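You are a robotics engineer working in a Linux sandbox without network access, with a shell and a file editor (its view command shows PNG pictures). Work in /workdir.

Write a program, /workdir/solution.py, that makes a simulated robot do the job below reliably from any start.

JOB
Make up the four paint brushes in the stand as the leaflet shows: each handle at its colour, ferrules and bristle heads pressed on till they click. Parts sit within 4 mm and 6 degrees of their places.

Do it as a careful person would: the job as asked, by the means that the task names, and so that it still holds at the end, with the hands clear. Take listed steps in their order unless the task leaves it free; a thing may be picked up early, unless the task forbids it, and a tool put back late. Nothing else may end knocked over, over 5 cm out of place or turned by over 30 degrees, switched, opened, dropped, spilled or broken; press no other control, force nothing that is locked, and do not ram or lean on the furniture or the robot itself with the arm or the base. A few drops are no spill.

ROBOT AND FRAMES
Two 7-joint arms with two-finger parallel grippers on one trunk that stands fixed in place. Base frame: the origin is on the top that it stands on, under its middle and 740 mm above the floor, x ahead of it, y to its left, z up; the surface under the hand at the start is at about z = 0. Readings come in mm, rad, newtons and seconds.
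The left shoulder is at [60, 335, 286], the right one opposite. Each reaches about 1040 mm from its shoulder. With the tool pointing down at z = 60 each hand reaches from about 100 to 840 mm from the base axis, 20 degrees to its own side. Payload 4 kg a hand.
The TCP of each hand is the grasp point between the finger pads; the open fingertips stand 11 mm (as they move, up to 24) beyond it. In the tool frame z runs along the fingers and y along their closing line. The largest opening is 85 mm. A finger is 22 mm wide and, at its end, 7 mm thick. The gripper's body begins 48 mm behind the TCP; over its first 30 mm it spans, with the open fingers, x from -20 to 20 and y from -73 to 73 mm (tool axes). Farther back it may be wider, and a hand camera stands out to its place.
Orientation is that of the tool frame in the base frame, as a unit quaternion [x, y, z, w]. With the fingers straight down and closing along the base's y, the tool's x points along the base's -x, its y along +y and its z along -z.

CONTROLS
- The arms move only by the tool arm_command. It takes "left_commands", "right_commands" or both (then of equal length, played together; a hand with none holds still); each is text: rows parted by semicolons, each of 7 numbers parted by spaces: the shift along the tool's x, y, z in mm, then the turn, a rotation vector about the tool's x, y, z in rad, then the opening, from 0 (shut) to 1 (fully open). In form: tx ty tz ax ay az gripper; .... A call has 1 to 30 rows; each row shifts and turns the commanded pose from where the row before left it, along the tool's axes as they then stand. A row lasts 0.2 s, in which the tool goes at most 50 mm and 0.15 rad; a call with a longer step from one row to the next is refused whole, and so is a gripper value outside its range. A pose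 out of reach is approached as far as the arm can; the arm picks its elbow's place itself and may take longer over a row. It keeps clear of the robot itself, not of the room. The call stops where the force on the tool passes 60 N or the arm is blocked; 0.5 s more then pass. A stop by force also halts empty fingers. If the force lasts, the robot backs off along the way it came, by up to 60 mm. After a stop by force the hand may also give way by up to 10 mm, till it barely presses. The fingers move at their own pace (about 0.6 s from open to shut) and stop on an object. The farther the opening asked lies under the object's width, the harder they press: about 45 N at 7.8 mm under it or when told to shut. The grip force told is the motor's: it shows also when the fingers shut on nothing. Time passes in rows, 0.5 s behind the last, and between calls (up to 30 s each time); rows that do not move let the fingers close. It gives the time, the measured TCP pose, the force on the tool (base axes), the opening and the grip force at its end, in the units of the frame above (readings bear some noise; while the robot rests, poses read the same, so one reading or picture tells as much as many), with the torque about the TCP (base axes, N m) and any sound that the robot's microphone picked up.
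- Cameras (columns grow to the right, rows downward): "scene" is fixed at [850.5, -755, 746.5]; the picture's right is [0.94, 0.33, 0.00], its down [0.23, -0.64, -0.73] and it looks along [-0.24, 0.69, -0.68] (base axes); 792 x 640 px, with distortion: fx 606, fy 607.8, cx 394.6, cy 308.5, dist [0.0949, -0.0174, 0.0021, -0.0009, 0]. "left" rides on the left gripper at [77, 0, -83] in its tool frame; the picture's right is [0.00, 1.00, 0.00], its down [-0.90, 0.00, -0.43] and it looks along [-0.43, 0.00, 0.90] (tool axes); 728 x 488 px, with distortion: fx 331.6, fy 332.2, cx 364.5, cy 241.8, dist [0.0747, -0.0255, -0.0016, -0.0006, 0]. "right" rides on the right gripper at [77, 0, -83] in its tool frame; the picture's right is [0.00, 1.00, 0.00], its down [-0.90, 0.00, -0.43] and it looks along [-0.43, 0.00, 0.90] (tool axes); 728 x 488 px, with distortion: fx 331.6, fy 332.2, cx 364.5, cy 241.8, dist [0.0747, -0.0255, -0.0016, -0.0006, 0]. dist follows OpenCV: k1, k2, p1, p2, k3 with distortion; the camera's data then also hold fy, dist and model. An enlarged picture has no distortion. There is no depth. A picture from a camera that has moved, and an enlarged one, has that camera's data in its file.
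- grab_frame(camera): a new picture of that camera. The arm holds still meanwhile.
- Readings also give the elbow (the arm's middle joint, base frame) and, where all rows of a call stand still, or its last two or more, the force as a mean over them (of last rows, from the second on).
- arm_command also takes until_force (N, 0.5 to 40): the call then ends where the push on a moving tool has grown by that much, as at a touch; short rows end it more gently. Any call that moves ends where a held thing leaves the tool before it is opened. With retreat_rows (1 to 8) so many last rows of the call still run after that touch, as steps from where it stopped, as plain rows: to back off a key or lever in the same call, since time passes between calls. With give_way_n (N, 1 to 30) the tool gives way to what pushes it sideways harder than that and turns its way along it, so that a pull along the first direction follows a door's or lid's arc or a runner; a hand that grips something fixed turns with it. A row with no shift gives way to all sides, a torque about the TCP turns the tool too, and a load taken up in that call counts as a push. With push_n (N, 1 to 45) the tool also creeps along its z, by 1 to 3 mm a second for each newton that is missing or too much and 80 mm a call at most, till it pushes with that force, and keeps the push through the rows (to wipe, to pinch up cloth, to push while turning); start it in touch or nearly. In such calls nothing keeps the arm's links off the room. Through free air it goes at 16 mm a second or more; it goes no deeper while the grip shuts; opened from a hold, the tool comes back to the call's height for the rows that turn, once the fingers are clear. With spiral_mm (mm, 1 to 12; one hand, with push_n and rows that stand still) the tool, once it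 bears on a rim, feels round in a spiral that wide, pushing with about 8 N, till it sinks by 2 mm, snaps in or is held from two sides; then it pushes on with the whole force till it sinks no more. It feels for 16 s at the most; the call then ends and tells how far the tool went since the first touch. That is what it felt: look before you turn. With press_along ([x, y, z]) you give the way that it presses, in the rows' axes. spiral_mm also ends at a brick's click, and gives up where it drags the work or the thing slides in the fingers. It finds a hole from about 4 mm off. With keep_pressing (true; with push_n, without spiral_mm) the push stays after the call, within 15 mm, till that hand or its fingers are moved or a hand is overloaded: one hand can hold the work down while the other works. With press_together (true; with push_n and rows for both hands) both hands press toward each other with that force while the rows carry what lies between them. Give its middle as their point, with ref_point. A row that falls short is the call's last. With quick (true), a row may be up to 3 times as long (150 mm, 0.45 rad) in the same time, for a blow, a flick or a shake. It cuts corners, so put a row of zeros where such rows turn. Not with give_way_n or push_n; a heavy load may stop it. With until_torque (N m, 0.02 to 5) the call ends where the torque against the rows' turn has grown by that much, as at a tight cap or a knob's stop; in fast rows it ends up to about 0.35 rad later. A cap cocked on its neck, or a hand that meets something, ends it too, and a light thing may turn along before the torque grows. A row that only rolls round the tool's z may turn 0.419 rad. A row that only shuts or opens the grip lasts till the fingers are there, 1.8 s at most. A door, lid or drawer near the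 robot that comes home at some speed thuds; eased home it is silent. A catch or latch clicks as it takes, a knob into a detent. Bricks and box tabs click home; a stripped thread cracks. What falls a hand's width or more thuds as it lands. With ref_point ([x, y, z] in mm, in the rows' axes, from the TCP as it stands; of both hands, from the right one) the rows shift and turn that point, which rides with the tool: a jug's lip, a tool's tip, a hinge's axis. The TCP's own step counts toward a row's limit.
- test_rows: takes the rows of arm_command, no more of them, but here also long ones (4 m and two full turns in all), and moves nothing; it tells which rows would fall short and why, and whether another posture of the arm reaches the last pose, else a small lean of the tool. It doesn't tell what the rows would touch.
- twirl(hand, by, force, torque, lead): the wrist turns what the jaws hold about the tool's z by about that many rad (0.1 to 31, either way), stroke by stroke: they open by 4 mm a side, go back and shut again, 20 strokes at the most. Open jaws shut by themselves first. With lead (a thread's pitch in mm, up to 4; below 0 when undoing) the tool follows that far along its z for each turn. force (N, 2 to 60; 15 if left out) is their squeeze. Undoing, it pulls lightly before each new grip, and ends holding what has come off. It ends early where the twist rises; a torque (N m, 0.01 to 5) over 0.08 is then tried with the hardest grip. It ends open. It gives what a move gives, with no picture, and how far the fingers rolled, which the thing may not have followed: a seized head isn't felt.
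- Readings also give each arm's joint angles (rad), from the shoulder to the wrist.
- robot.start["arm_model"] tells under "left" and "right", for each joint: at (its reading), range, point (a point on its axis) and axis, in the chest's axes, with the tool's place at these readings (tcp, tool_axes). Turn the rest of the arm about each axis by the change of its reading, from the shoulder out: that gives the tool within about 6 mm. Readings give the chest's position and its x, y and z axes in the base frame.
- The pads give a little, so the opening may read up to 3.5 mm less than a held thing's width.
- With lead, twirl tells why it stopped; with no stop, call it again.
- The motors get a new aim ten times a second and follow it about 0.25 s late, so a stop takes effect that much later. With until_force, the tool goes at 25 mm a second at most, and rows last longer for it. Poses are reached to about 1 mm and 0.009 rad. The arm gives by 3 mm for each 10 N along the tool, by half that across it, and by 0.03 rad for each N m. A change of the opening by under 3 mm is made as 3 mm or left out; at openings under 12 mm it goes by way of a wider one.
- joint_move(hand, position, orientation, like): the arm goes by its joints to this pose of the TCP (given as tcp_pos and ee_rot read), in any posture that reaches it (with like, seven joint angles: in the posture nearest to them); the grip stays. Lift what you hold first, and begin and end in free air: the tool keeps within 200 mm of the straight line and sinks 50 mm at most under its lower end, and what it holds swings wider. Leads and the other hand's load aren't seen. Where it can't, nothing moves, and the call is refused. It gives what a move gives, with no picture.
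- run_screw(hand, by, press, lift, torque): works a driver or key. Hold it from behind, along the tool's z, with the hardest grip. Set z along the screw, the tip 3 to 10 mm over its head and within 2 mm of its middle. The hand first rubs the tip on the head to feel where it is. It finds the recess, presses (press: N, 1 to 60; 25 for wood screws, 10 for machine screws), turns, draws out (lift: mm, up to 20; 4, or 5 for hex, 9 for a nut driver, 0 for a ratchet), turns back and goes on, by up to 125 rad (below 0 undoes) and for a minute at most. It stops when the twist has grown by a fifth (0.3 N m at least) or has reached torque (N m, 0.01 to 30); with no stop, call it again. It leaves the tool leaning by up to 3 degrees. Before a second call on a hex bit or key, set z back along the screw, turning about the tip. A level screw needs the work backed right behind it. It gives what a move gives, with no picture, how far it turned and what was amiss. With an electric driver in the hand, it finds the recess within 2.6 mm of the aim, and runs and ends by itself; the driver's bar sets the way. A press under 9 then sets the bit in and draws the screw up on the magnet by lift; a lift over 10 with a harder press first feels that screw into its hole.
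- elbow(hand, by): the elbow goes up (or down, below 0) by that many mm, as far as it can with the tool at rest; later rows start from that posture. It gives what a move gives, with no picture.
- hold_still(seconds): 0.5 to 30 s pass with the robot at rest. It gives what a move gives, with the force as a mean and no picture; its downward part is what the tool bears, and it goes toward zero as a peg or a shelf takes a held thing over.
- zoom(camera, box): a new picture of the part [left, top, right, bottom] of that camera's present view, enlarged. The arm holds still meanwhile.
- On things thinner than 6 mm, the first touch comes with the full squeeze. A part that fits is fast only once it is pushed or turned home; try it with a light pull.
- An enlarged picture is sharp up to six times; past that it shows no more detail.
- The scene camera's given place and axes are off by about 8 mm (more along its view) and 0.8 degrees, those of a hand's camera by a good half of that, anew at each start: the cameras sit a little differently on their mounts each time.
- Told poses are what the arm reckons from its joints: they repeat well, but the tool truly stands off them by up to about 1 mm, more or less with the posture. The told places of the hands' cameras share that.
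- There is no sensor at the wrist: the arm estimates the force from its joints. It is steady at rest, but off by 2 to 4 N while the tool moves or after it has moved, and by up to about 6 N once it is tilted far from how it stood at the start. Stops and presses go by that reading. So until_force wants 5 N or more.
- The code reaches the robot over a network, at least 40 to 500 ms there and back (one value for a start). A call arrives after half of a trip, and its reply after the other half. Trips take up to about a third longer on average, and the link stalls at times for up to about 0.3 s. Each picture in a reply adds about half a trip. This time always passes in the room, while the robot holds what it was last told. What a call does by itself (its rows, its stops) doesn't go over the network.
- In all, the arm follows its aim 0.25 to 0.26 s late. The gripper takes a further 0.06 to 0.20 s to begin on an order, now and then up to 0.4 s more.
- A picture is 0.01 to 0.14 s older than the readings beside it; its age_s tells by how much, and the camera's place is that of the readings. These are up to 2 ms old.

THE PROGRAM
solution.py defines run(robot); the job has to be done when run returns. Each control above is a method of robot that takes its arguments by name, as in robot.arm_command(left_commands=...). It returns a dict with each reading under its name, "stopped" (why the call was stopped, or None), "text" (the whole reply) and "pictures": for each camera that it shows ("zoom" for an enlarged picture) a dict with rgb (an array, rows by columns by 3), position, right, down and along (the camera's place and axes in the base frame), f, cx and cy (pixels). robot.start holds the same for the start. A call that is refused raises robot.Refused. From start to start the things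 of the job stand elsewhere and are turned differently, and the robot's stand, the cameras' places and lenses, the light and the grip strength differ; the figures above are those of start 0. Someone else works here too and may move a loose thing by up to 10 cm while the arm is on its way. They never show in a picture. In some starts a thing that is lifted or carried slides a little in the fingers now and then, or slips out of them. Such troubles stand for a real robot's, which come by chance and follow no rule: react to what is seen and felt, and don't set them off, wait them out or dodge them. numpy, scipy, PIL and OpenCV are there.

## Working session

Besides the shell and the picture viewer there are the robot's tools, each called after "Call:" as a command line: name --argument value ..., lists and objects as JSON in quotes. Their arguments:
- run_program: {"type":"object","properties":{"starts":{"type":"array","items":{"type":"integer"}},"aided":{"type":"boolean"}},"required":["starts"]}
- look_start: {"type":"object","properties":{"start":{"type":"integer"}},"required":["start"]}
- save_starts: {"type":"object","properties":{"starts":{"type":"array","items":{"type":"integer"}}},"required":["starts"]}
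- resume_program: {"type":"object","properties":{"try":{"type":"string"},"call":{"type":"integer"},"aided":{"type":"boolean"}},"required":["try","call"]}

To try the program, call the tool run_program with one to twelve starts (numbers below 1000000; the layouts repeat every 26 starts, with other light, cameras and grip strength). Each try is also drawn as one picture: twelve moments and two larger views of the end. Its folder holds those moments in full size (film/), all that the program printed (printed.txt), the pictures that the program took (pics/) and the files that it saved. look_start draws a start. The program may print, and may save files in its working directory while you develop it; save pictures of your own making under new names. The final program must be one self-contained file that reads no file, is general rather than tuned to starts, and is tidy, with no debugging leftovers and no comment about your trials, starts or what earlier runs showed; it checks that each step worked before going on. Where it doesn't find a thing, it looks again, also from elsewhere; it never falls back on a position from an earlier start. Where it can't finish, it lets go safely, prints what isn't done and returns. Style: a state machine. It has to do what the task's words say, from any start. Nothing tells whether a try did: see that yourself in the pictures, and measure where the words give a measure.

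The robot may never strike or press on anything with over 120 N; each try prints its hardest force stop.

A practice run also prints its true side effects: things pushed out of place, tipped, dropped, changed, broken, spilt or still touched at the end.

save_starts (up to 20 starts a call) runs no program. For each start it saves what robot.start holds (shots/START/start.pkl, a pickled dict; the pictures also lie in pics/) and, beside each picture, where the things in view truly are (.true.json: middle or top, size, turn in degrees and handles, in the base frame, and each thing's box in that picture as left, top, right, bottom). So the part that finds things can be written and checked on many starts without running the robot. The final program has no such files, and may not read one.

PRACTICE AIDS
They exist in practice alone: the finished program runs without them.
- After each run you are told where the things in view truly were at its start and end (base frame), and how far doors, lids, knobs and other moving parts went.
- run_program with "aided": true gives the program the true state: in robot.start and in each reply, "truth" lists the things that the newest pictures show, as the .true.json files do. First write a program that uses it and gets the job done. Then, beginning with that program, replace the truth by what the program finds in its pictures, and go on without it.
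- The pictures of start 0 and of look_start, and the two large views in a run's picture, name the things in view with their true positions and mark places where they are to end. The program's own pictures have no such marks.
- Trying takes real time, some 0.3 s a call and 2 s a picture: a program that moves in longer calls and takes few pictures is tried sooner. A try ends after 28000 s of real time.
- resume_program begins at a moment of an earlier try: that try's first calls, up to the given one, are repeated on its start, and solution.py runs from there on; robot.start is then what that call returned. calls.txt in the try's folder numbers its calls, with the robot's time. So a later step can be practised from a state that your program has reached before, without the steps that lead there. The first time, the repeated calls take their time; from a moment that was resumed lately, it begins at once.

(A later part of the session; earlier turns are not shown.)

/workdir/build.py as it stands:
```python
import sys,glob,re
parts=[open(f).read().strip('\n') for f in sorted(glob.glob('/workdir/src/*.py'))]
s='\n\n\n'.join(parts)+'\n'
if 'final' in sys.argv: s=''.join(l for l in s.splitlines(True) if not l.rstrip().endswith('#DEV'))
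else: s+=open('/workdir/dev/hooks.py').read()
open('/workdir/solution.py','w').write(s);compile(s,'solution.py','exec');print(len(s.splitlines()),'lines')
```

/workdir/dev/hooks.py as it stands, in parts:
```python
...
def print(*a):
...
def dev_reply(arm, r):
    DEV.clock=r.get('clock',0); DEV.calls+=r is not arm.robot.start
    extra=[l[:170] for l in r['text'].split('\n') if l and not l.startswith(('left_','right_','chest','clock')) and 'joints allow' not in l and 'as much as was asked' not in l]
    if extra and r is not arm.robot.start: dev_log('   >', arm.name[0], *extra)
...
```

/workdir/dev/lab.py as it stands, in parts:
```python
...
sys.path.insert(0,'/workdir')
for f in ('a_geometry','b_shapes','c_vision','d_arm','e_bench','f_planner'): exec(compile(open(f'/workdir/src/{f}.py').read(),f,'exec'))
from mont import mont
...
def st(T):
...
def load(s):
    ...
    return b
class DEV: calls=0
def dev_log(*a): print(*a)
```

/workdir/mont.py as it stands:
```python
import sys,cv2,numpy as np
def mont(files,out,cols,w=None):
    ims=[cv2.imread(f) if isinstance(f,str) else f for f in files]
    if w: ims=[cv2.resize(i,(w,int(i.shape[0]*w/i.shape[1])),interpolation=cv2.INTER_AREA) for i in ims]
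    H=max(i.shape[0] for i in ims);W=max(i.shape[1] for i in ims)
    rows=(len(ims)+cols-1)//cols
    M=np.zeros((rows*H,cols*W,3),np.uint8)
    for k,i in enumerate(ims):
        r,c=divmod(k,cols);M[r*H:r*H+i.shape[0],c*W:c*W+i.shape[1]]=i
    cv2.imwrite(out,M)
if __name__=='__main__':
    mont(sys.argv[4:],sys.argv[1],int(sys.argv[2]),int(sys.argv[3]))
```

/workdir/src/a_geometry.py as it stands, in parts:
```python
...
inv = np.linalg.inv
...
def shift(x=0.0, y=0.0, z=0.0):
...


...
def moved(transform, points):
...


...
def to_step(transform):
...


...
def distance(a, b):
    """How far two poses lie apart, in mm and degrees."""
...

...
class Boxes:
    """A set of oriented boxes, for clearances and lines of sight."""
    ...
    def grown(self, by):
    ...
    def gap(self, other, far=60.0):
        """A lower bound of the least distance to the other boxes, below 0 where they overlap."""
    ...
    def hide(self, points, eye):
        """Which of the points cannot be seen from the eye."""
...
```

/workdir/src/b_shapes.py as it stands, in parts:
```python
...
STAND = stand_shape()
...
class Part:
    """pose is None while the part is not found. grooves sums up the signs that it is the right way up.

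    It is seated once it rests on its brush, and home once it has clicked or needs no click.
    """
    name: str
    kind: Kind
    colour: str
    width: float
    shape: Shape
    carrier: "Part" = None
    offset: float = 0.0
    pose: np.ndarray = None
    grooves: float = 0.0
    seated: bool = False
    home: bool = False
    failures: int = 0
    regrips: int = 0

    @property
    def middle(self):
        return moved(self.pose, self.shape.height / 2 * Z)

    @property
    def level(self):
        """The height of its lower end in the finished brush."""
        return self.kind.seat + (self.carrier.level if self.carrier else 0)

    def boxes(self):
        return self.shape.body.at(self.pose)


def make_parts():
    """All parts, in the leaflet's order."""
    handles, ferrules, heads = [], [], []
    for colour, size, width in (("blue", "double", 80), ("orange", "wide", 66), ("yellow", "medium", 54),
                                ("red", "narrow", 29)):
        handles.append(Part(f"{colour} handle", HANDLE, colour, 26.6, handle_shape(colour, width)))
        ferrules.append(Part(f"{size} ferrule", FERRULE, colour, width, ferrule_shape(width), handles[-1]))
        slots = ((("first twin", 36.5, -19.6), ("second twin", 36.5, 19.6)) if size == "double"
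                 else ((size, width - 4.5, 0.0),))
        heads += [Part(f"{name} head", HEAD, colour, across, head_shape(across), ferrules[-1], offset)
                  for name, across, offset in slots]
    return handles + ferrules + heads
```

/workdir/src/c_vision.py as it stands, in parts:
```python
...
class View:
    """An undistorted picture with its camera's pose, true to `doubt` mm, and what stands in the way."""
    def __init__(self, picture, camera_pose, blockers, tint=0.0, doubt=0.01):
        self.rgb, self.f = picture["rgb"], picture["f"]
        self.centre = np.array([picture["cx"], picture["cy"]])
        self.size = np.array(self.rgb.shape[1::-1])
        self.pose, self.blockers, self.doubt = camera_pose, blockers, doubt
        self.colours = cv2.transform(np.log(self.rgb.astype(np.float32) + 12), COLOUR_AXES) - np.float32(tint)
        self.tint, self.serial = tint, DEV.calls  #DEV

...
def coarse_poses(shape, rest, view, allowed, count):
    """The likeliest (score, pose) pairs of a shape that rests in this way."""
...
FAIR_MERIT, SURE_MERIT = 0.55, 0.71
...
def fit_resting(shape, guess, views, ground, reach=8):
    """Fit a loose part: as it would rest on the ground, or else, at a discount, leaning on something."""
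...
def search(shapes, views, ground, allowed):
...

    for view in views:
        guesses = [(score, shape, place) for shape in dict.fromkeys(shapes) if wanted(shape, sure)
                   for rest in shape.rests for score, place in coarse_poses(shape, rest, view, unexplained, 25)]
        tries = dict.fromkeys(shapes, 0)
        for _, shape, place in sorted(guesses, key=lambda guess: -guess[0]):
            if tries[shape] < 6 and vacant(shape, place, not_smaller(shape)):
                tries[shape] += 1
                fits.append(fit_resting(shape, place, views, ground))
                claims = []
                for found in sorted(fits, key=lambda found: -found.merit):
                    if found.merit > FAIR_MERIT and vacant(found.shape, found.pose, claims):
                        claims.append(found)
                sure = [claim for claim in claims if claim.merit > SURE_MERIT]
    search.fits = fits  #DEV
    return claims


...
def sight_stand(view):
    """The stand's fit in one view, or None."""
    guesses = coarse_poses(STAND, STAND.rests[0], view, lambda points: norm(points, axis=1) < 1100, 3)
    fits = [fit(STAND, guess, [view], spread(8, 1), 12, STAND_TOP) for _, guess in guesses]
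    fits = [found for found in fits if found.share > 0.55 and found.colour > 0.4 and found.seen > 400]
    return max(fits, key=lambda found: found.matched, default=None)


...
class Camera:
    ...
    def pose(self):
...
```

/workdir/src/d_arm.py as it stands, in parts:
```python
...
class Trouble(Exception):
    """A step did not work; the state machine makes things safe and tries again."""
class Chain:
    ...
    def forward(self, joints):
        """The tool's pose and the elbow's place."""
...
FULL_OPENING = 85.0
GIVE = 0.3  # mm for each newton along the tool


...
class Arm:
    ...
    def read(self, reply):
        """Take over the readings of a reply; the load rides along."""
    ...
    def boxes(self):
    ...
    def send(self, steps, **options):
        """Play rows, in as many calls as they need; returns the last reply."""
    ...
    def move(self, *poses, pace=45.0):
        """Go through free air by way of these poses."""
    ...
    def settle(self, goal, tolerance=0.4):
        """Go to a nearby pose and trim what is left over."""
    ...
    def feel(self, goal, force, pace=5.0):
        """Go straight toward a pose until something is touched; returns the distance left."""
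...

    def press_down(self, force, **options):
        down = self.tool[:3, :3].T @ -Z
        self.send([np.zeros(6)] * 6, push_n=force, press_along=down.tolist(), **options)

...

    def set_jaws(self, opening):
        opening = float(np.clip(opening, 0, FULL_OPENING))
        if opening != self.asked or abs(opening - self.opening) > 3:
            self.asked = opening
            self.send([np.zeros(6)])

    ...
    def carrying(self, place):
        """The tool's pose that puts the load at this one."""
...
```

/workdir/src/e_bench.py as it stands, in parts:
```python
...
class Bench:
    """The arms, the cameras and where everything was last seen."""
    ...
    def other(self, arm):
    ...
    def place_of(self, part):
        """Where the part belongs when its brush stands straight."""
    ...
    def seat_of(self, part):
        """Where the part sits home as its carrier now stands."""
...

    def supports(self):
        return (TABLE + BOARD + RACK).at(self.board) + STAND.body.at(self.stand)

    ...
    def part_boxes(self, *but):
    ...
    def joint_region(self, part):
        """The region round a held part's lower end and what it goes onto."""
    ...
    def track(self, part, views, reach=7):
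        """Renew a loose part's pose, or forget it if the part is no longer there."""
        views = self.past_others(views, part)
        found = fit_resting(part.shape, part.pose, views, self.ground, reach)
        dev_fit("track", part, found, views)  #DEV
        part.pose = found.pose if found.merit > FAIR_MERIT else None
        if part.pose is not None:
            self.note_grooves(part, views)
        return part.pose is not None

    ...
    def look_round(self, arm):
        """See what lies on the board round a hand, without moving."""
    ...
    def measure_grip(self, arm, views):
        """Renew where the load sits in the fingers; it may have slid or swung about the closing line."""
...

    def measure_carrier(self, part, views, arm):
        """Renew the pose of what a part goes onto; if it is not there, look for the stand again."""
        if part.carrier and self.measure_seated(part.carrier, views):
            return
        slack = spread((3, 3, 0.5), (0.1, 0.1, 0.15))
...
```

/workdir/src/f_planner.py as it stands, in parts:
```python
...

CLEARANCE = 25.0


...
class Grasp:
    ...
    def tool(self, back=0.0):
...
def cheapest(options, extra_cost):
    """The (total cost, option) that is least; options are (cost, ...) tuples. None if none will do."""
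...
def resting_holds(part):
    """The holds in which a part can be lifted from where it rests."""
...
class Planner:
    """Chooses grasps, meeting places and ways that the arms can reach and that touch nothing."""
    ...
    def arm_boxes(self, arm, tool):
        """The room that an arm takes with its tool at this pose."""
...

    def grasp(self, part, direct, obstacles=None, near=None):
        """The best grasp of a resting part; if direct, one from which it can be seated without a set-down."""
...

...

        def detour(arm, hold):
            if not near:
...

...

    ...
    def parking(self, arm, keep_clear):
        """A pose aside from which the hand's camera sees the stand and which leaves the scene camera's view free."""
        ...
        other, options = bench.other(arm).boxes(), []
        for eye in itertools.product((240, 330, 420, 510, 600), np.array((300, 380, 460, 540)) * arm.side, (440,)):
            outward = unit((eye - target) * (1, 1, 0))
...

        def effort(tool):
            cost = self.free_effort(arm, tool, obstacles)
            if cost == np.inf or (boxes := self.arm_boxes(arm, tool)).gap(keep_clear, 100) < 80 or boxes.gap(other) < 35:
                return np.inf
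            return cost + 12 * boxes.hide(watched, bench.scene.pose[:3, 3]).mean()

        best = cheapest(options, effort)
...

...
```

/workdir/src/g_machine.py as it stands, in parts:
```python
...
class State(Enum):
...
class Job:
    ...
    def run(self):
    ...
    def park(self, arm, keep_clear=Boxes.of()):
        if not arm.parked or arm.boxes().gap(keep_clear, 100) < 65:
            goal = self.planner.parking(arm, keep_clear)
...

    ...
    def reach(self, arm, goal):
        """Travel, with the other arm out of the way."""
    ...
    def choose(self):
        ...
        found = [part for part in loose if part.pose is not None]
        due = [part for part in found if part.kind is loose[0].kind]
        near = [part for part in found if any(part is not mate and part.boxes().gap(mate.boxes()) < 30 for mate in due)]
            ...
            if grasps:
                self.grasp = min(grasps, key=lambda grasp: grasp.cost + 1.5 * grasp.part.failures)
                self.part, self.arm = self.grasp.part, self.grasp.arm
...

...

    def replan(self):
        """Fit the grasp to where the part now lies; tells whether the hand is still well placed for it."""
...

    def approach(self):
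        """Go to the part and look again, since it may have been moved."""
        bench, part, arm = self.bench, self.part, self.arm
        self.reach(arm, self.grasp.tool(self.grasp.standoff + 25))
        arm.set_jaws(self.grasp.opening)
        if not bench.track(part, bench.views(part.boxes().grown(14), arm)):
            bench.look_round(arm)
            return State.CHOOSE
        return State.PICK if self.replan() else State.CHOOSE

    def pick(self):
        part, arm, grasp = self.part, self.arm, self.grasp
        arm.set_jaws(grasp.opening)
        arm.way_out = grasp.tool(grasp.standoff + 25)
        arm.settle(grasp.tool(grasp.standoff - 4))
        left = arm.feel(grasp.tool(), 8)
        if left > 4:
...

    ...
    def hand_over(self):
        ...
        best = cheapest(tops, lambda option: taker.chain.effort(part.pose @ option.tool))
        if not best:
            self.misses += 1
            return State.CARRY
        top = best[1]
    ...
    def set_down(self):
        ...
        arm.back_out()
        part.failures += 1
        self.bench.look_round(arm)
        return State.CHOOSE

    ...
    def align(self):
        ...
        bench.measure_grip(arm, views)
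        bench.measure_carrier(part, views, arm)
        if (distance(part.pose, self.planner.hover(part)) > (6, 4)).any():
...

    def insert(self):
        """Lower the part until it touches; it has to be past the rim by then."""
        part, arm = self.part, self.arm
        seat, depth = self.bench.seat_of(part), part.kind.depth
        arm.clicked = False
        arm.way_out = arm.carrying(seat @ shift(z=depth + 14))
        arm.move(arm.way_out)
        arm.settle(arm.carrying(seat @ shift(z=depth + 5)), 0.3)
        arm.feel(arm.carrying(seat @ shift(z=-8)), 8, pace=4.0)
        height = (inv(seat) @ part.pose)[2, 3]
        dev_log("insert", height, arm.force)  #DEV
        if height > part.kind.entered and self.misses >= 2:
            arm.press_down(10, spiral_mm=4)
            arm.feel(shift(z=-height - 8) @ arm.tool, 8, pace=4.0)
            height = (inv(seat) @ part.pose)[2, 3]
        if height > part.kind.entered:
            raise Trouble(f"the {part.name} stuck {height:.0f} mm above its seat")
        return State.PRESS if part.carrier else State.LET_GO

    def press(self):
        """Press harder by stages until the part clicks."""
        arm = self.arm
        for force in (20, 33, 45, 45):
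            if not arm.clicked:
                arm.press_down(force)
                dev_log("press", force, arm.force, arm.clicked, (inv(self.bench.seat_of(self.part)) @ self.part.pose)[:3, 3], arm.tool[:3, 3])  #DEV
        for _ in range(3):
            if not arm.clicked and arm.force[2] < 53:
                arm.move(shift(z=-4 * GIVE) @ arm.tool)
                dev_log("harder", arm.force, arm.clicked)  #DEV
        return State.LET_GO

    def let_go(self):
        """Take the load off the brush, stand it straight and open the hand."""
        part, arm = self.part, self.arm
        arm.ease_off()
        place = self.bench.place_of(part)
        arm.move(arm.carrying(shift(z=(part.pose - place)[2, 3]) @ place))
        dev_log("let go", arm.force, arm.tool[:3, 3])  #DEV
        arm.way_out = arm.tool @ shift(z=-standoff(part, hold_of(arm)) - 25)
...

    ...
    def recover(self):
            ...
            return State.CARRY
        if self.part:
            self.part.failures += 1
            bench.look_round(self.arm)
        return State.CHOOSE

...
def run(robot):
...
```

View /workdir/m1.png

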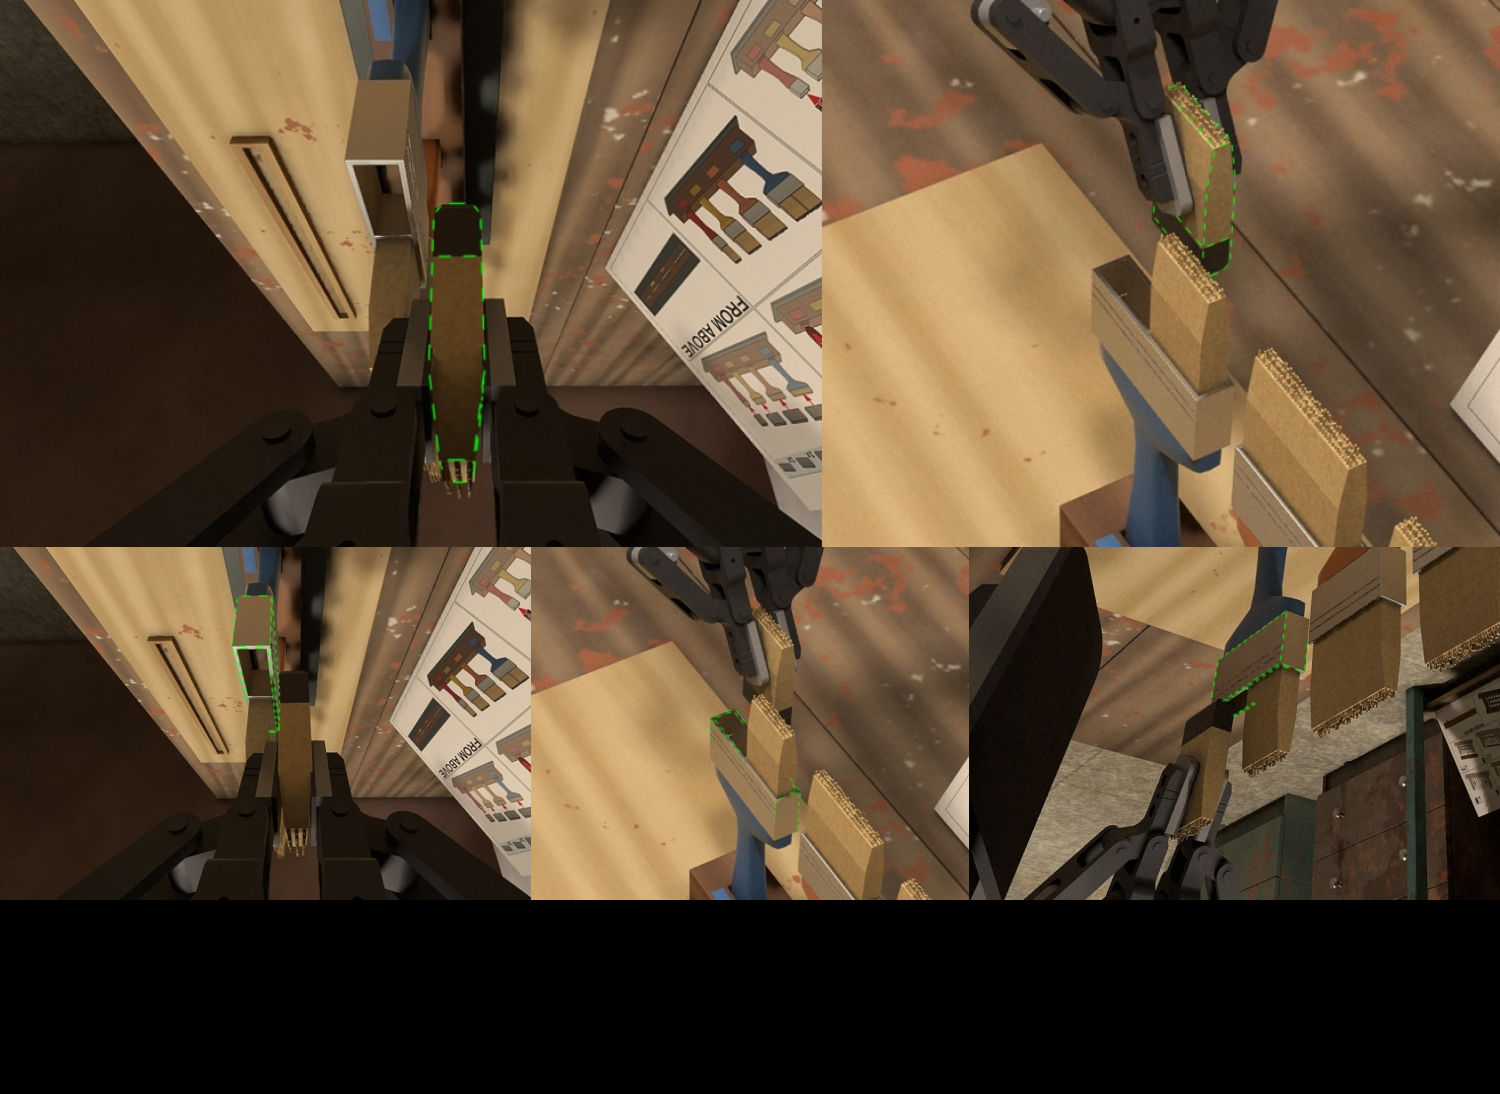

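```bash
cd /workdir && cat >> dev/lab.py <<'E'
def loadfit(run,n):
    d=pickle.load(open(f'/workdir/runs/{run}/fits/{n:03d}.pkl','rb'));V=[]
    for v in d['views']:
        rgb=cv2.imread(f'/workdir/runs/{run}/pics/{v["n"]+2:03d}_zoom.png')[...,::-1].copy()
        V.append(View(dict(rgb=rgb,f=v['f'],cx=v['c'][0],cy=v['c'][1]),v['pose'],Boxes(*v['bl']),v['tint'],v['doubt']))
    d['V']=V;return d
def fit_bench(run,n):
    d=pickle.load(open(f'/workdir/runs/{run}/fits/{n:03d}.pkl','rb'))
    class R: start=pickle.load(open(f'/workdir/shots/{int(run.split("start")[1])%26}/start.pkl','rb'))
    b=Bench(R);b.board=d['B'];b.stand=d['stand'];b.calibrated=True
    for p,(n,T,s) in zip(b.parts,d['parts']): p.pose=T;p.seated=s
    b.N={p.name:p for p in b.parts}
    for a in b.arms:
        a.tool,a.joints,a.opening,a.grip,l=d['arms'][a.name];a.load=b.N.get(l);a.elbow=a.chain.forward(a.joints)[1]
    return b
E
cat > dev/t11.py <<'E'
exec(open('/workdir/dev/lab.py').read())
for n in (78,79,80,81,82):
    b=fit_bench('013_start3',n);a=b.arms[1]
    print(n,'tool in board',st(inv(b.board)@a.tool)[:3],(inv(b.board)@a.tool)[:3,2],'tool in part',inv(a.grip)[:3,3],inv(a.grip)[:3,2],a.joints,a.elbow)
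    print('   gaps',a.boxes().gap(b.arms[0].boxes()),a.boxes().gap(b.part_boxes(a.load)))
E
python dev/t11.py; ls runs/013_start3/pics | tail -42 | tr '\n' ' '; ls runs/013_start3; cat runs/013_start3/pics/568_zoom.json | cut -c1-600
```

```text
78 tool in board [ -24.53 -153.19  263.68] [ 0.    0.54 -0.84] tool in part [-8.5  -0.   47.31] [ 0.53  0.   -0.85] [ 0.17  0.31  0.24  1.81 -0.7   1.17 -1.18] [ 189.51 -312.87  685.68]
   gaps 60.0 7.444146099932542
79 tool in board [ -24.53 -153.19  263.68] [ 0.    0.54 -0.84] tool in part [-8.84 -0.16 47.93] [ 0.53  0.   -0.85] [ 0.17  0.31  0.24  1.81 -0.7   1.17 -1.18] [ 189.51 -312.87  685.68]
   gaps 60.0 7.444146099932542
80 tool in board [ -24.63 -153.39  265.68] [ 0.    0.53 -0.85] tool in part [-8.84 -0.16 47.93] [ 0.53  0.   -0.85] [-0.    0.31  0.01  1.79 -0.63  1.13 -1.26] [ 188.7  -335.63  686.26]
   gaps 60.0 7.886327119520768
81 tool in board [ -24.63 -153.39  265.68] [ 0.    0.53 -0.85] tool in part [-9.11 -0.19 53.23] [ 0.52  0.01 -0.85] [-0.    0.31  0.01  1.79 -0.63  1.13 -1.26] [ 188.7  -335.63  686.26]
   gaps 60.0 7.886327119520768
82 tool in board [   0.2  -195.79  300.12] [-0.02  0.52 -0.85] tool in part [-9.11 -0.19 53.23] [ 0.52  0.01 -0.85] [-0.06  0.34  0.05  1.61 -0.58  1.32 -1.27] [ 201.52 -343.91  681.7 ]
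   gaps 60.0 35.09671122775923
618_zoom.json 618_zoom.png 619_zoom.json 619_zoom.png 635_zoom.json 635_zoom.png 636_zoom.json 636_zoom.png 637_zoom.json 637_zoom.png 652_zoom.json 652_zoom.png 653_zoom.json 653_zoom.png 656_zoom.json 656_zoom.png 657_zoom.json 657_zoom.png 658_zoom.json 658_zoom.png 659_zoom.json 659_zoom.png 660_zoom.json 660_zoom.png 661_zoom.json 661_zoom.png 662_zoom.json 662_zoom.png 663_zoom.json 663_zoom.png 664_zoom.json 664_zoom.png 665_zoom.json 665_zoom.png 666_zoom.json 666_zoom.png 667_zoom.json 667_zoom.png 668_zoom.json 668_zoom.png 669_zoom.json 669_zoom.png calls.txt
film
film.png
fits
log.txt
pics
printed.txt
solution.pycat: runs/013_start3/pics/568_zoom.json: No such file or directory
```

```bash
cd /workdir && cat > ed.py <<'E'
def edit(name,*pairs):
    p=[f for f in __import__('glob').glob('/workdir/src/*.py')+__import__('glob').glob('/workdir/dev/*.py') if name in f.split('/')[-1]][0];s=open(p).read()
    for pair in pairs:
        if len(pair)==2:
            a,b=pair
            assert s.count(a)==1,(s.count(a),a)
            s=s.replace(a,b)
        else:
            a,z,b=pair
            assert s.count(a)==1,(s.count(a),a)
            i=s.index(a);j=s.index(z,i) if z else len(s)
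            s=s[:i]+b+s[j:]
    open(p,'w').write(s)
E
python - <<'E'
import sys;sys.path.insert(0,'/workdir')
from ed import edit
edit('c_vision',("tint, DEV.calls","tint, DEV.pics"),
('''    @property
    def merit(self):
        return (self.share + self.firmness + self.colour) / 3 - self.discount
''','''    @property
    def outline(self):
        return (self.share + self.firmness) / 2

    @property
    def merit(self):
        return (2 * self.outline + self.colour) / 3 - self.discount
'''),
('''                fits.append(fit_resting(shape, place, views, ground))
''','''                fits.append(fit_resting(shape, place, views, ground))
                fits[-1].discount += 0.3 * max(0, 1 - fits[-1].seen / (1.6 * (shape.width + shape.height)))
'''),
('''    guesses = coarse_poses(STAND, STAND.rests[0], view,''','''    guesses = coarse_poses(STAND, STAND.rests[0], copy.copy(view),'''))
edit('e_bench',("part.pose = found.pose if found.merit > FAIR_MERIT else None","part.pose = found.pose if found.merit > FAIR_MERIT or found.outline > 0.52 else None"))
edit('d_arm',("GIVE = 0.3  # mm for each newton along the tool\n",""),
('''    def press_down(self''','''    def set_jaws(''','''    @property
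    def down(self):
        return -self.tool[2, :3]

    def push(self, force, step=np.zeros(6), **options):
        self.send([step / 3] * 3 + [np.zeros(6)] * 4, push_n=force, press_along=self.down.tolist(), **options)

    def press_home(self):
        """Press down by stages until it clicks, and ease off again; the arm bends aside, which is made up for."""
        start, down, trim, bend = self.tool, self.down, np.zeros(6), np.zeros(6)
        for force in (16, 26, 36, 45, 45):
            if not self.clicked:
                self.push(force, -bend * force - trim)
                trim, off = -bend * force, to_step(inv(start) @ self.tool)
                off[:3] -= down * (off[:3] @ down)
                bend = (off - trim) / force
                dev_log("press", force, self.force, self.clicked, (self.tool - start)[:3, 3], np.degrees(off[3:]))  #DEV
        for _ in range(6):
            if not self.clicked and 30 < self.force[2] < 52:
                self.move(shift(z=-2) @ self.tool)
                dev_log("harder", self.force, self.clicked)  #DEV
        if self.force[2] > 10:
            self.push(6, -trim)
            dev_log("eased", self.force, (self.tool - start)[:3, 3])  #DEV

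'''))
edit('b_shapes',("    failures: int = 0\n","    failures: tuple = ()\n"),
("    It is seated once it rests on its brush, and home once it has clicked or needs no click.\n","    It is seated once it rests on its brush, and home once it has clicked or needs no click.\n    failures are the grasps of it that came to nothing.\n"))
edit('f_planner',
('''        def detour(arm, hold):''','''        if not best:
            return None
        cost, arm, hold''','''        def wariness(arm, hold):
            return sum(0.5 + 1.5 * (distance(failure.hold.tool, hold.tool) < (10, 15)).all()
                       for failure in part.failures if failure.arm is arm)

        options = [(hold.cost + wariness(arm, hold), arm, hold) for arm in self.bench.arms for hold in resting_holds(part)
                   if not like or arm is like.arm and (distance(like.hold.tool, hold.tool) < (18, 12)).all()]
        best = cheapest(options, effort)
'''),
("obstacles=None, near=None):","obstacles=None, like=None):"),
('''        for eye in itertools.product((240, 330, 420, 510, 600), np.array((300, 380, 460, 540)) * arm.side, (440,)):''',
 '''        for eye in itertools.product(range(150, 691, 90), np.arange(300, 781, 80) * arm.side, (440,)):'''),
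('''            if cost == np.inf or (boxes := self.arm_boxes(arm, tool)).gap(keep_clear, 100) < 80 or boxes.gap(other) < 35:
                return np.inf
            return cost + 12 * boxes.hide(watched, bench.scene.pose[:3, 3]).mean()
''','''            if cost == np.inf or (boxes := self.arm_boxes(arm, tool)).gap(keep_clear + other) < CLEARANCE:
                return np.inf
            crowding = (ELBOW_ROOM + 15 - boxes.gap(keep_clear, ELBOW_ROOM + 15)) / 15
            return cost + crowding + 12 * boxes.hide(watched, bench.scene.pose[:3, 3]).mean()
'''),
("CLEARANCE = 25.0\n","CLEARANCE, ELBOW_ROOM = 25.0, 65.0\n"))
edit('g_machine',
("arm.boxes().gap(keep_clear, 100) < 65:","arm.boxes().gap(keep_clear, ELBOW_ROOM) < ELBOW_ROOM:"),
('''        due = [part for''','''        if len(found) < len(loose) and self.surveys < 2:
            return State.SURVEY
        due = [part for'''),
("1.5 * grasp.part.failures)","len(grasp.part.failures))"),
('''    def replan(self):''','''    def pick(self):''','''    def approach(self):
        """Go to the part and look again, since it may have been moved."""
        bench, part, arm = self.bench, self.part, self.arm
        expected = part.pose
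        self.reach(arm, self.grasp.tool(self.grasp.standoff + 25))
        arm.set_jaws(self.grasp.opening)
        if not bench.track(part, bench.views(part.boxes().grown(14), arm)):
            bench.look_round(arm)
        elif (distance(expected, part.pose) < (12, 12)).all():
            if grasp := self.planner.grasp(part, self.grasp.direct, like=self.grasp):
                self.grasp = grasp
                return State.PICK
            part.failures += (self.grasp,)
        return State.CHOOSE

'''),
('''        part.failures += 1
        self.bench.look_round(arm)''','''        part.failures += (self.grasp,)
        self.bench.look_round(arm)'''),
('''        if self.part:
            self.part.failures += 1
''','''        if self.grasp:
            self.grasp.part.failures += (self.grasp,)
'''),
('''    def insert(self):''','''        dev_log("let go"''','''    def insert(self):
        """Lower the part until it touches; if that is early, look whether it is on the rim or past it."""
        bench, part, arm = self.bench, self.part, self.arm
        seat, depth = bench.seat_of(part), part.kind.depth
        arm.clicked = False
        arm.way_out = arm.carrying(seat @ shift(z=depth + 14))
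        arm.move(arm.way_out)
        arm.settle(arm.carrying(seat @ shift(z=depth + 6)), 0.3)
        arm.feel(arm.carrying(seat @ shift(z=-8)), 8, pace=4.0)
        dev_log("insert", bench.seat_gap(part), arm.force)  #DEV
        if bench.seat_gap(part) > part.kind.entered and self.misses >= 2:
            arm.push(10, spiral_mm=4)
            dev_log("spiral", bench.seat_gap(part), arm.force)  #DEV
        if bench.seat_gap(part) > part.kind.entered and not arm.clicked:
            views = bench.views(bench.joint_region(part), arm, 3)
            bench.measure_grip(arm, views)
            bench.measure_carrier(part, views)
            if bench.seat_gap(part) > depth - 3.5:
                raise Trouble(f"the {part.name} came down on the rim")
        return State.PRESS

    def press(self):
        """A ferrule or a head has to click; a handle only has to reach the bottom of its socket."""
        part, arm = self.part, self.arm
        if part.carrier:
            arm.press_home()
        elif self.bench.seat_gap(part) > part.kind.entered:
            for force in (15, 25, 6):
                arm.push(force)
            if self.bench.seat_gap(part) > part.kind.entered:
                raise Trouble(f"the {part.name} stuck in its socket")
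        return State.LET_GO

    def let_go(self):
        """Stand the brush straight and open the hand."""
        part, arm = self.part, self.arm
        place = self.bench.place_of(part)
        arm.move(arm.carrying(shift(z=(part.pose - place)[2, 3]) @ place))
'''),
("bench.measure_carrier(part, views, arm)","bench.measure_carrier(part, views)"))
edit('e_bench',("def measure_carrier(self, part, views, arm):","def measure_carrier(self, part, views):"),
('''    def supports(self):''','''    def seat_gap(self, part):
        return (inv(self.seat_of(part)) @ part.pose)[2, 3]

    def supports(self):'''))
edit('hooks',("and 'as much as was asked' not in l]","and 'as much as was asked' not in l and not l.startswith('stops so far')]\n    with open('trace.txt','a') as f: builtins.print(DEV.calls,arm.name[0],arm.tool[:3,3],'z',np.round(arm.tool[:3,2],2).tolist(),'F',arm.force,'w',arm.opening,'q',np.round(arm.joints,2).tolist(),file=f)"))
edit('lab.py',('''rgb=cv2.imread(f'/workdir/runs/{run}/pics/{v["n"]+2:03d}_zoom.png')''','''rgb=cv2.imread(sorted(glob.glob(f'/workdir/runs/{run}/pics/*_zoom.png'),key=lambda f:int(f.split('/')[-1].split('_')[0]))[v['n']-1])'''),("class DEV: calls=0","class DEV: pics=0"))
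E
python build.py; cat > dev/t12.py <<'E'
exec(open('/workdir/dev/lab.py').read())
b=fit_bench('013_start2',29);P=Planner(b);p=b.N['red handle']
for p_ in b.parts[:4]: print(p_.name,p_.seated)
g=P.grasp(p,True);print(g.arm.name,g.cost,g.tool()[:3,2])
K=P.arm_boxes(g.arm,g.tool(g.standoff+25));T=P.parking(b.other(g.arm),K);print(T, P.arm_boxes(b.other(g.arm),T).gap(K,100))
for k in range(8):
    p.failures+=(g,);g=P.grasp(p,True);print(g.arm.name,g.cost,g.tool()[:3,2])
E
python dev/t12.py
```

```text
2058 lines
blue handle True
orange handle True
yellow handle True
red handle False
right 0.05513939352406641 [-0.01 -0.   -1.  ]
[[ -0.41   0.9    0.14 193.74]
 [  0.85   0.43  -0.3  450.16]
 [ -0.33   0.    -0.94 386.4 ]
 [  0.     0.     0.     1.  ]] 63.226329102271876
right 0.7619970648810582 [-0.01 -0.   -1.  ]
right 1.4541410672932573 [-0.01 -0.   -1.  ]
right 2.1629923534643174 [-0.01 -0.   -1.  ]
left 2.5371256029239255 [-0.33 -0.32 -0.89]
right 2.6805021513960097 [ 0.21  0.22 -0.95]
right 3.2982623773428634 [ 0.21  0.22 -0.95]
left 3.7768326273529977 [-0.33 -0.32 -0.89]
right 4.132519671952617 [-0.22 -0.22 -0.95]
```

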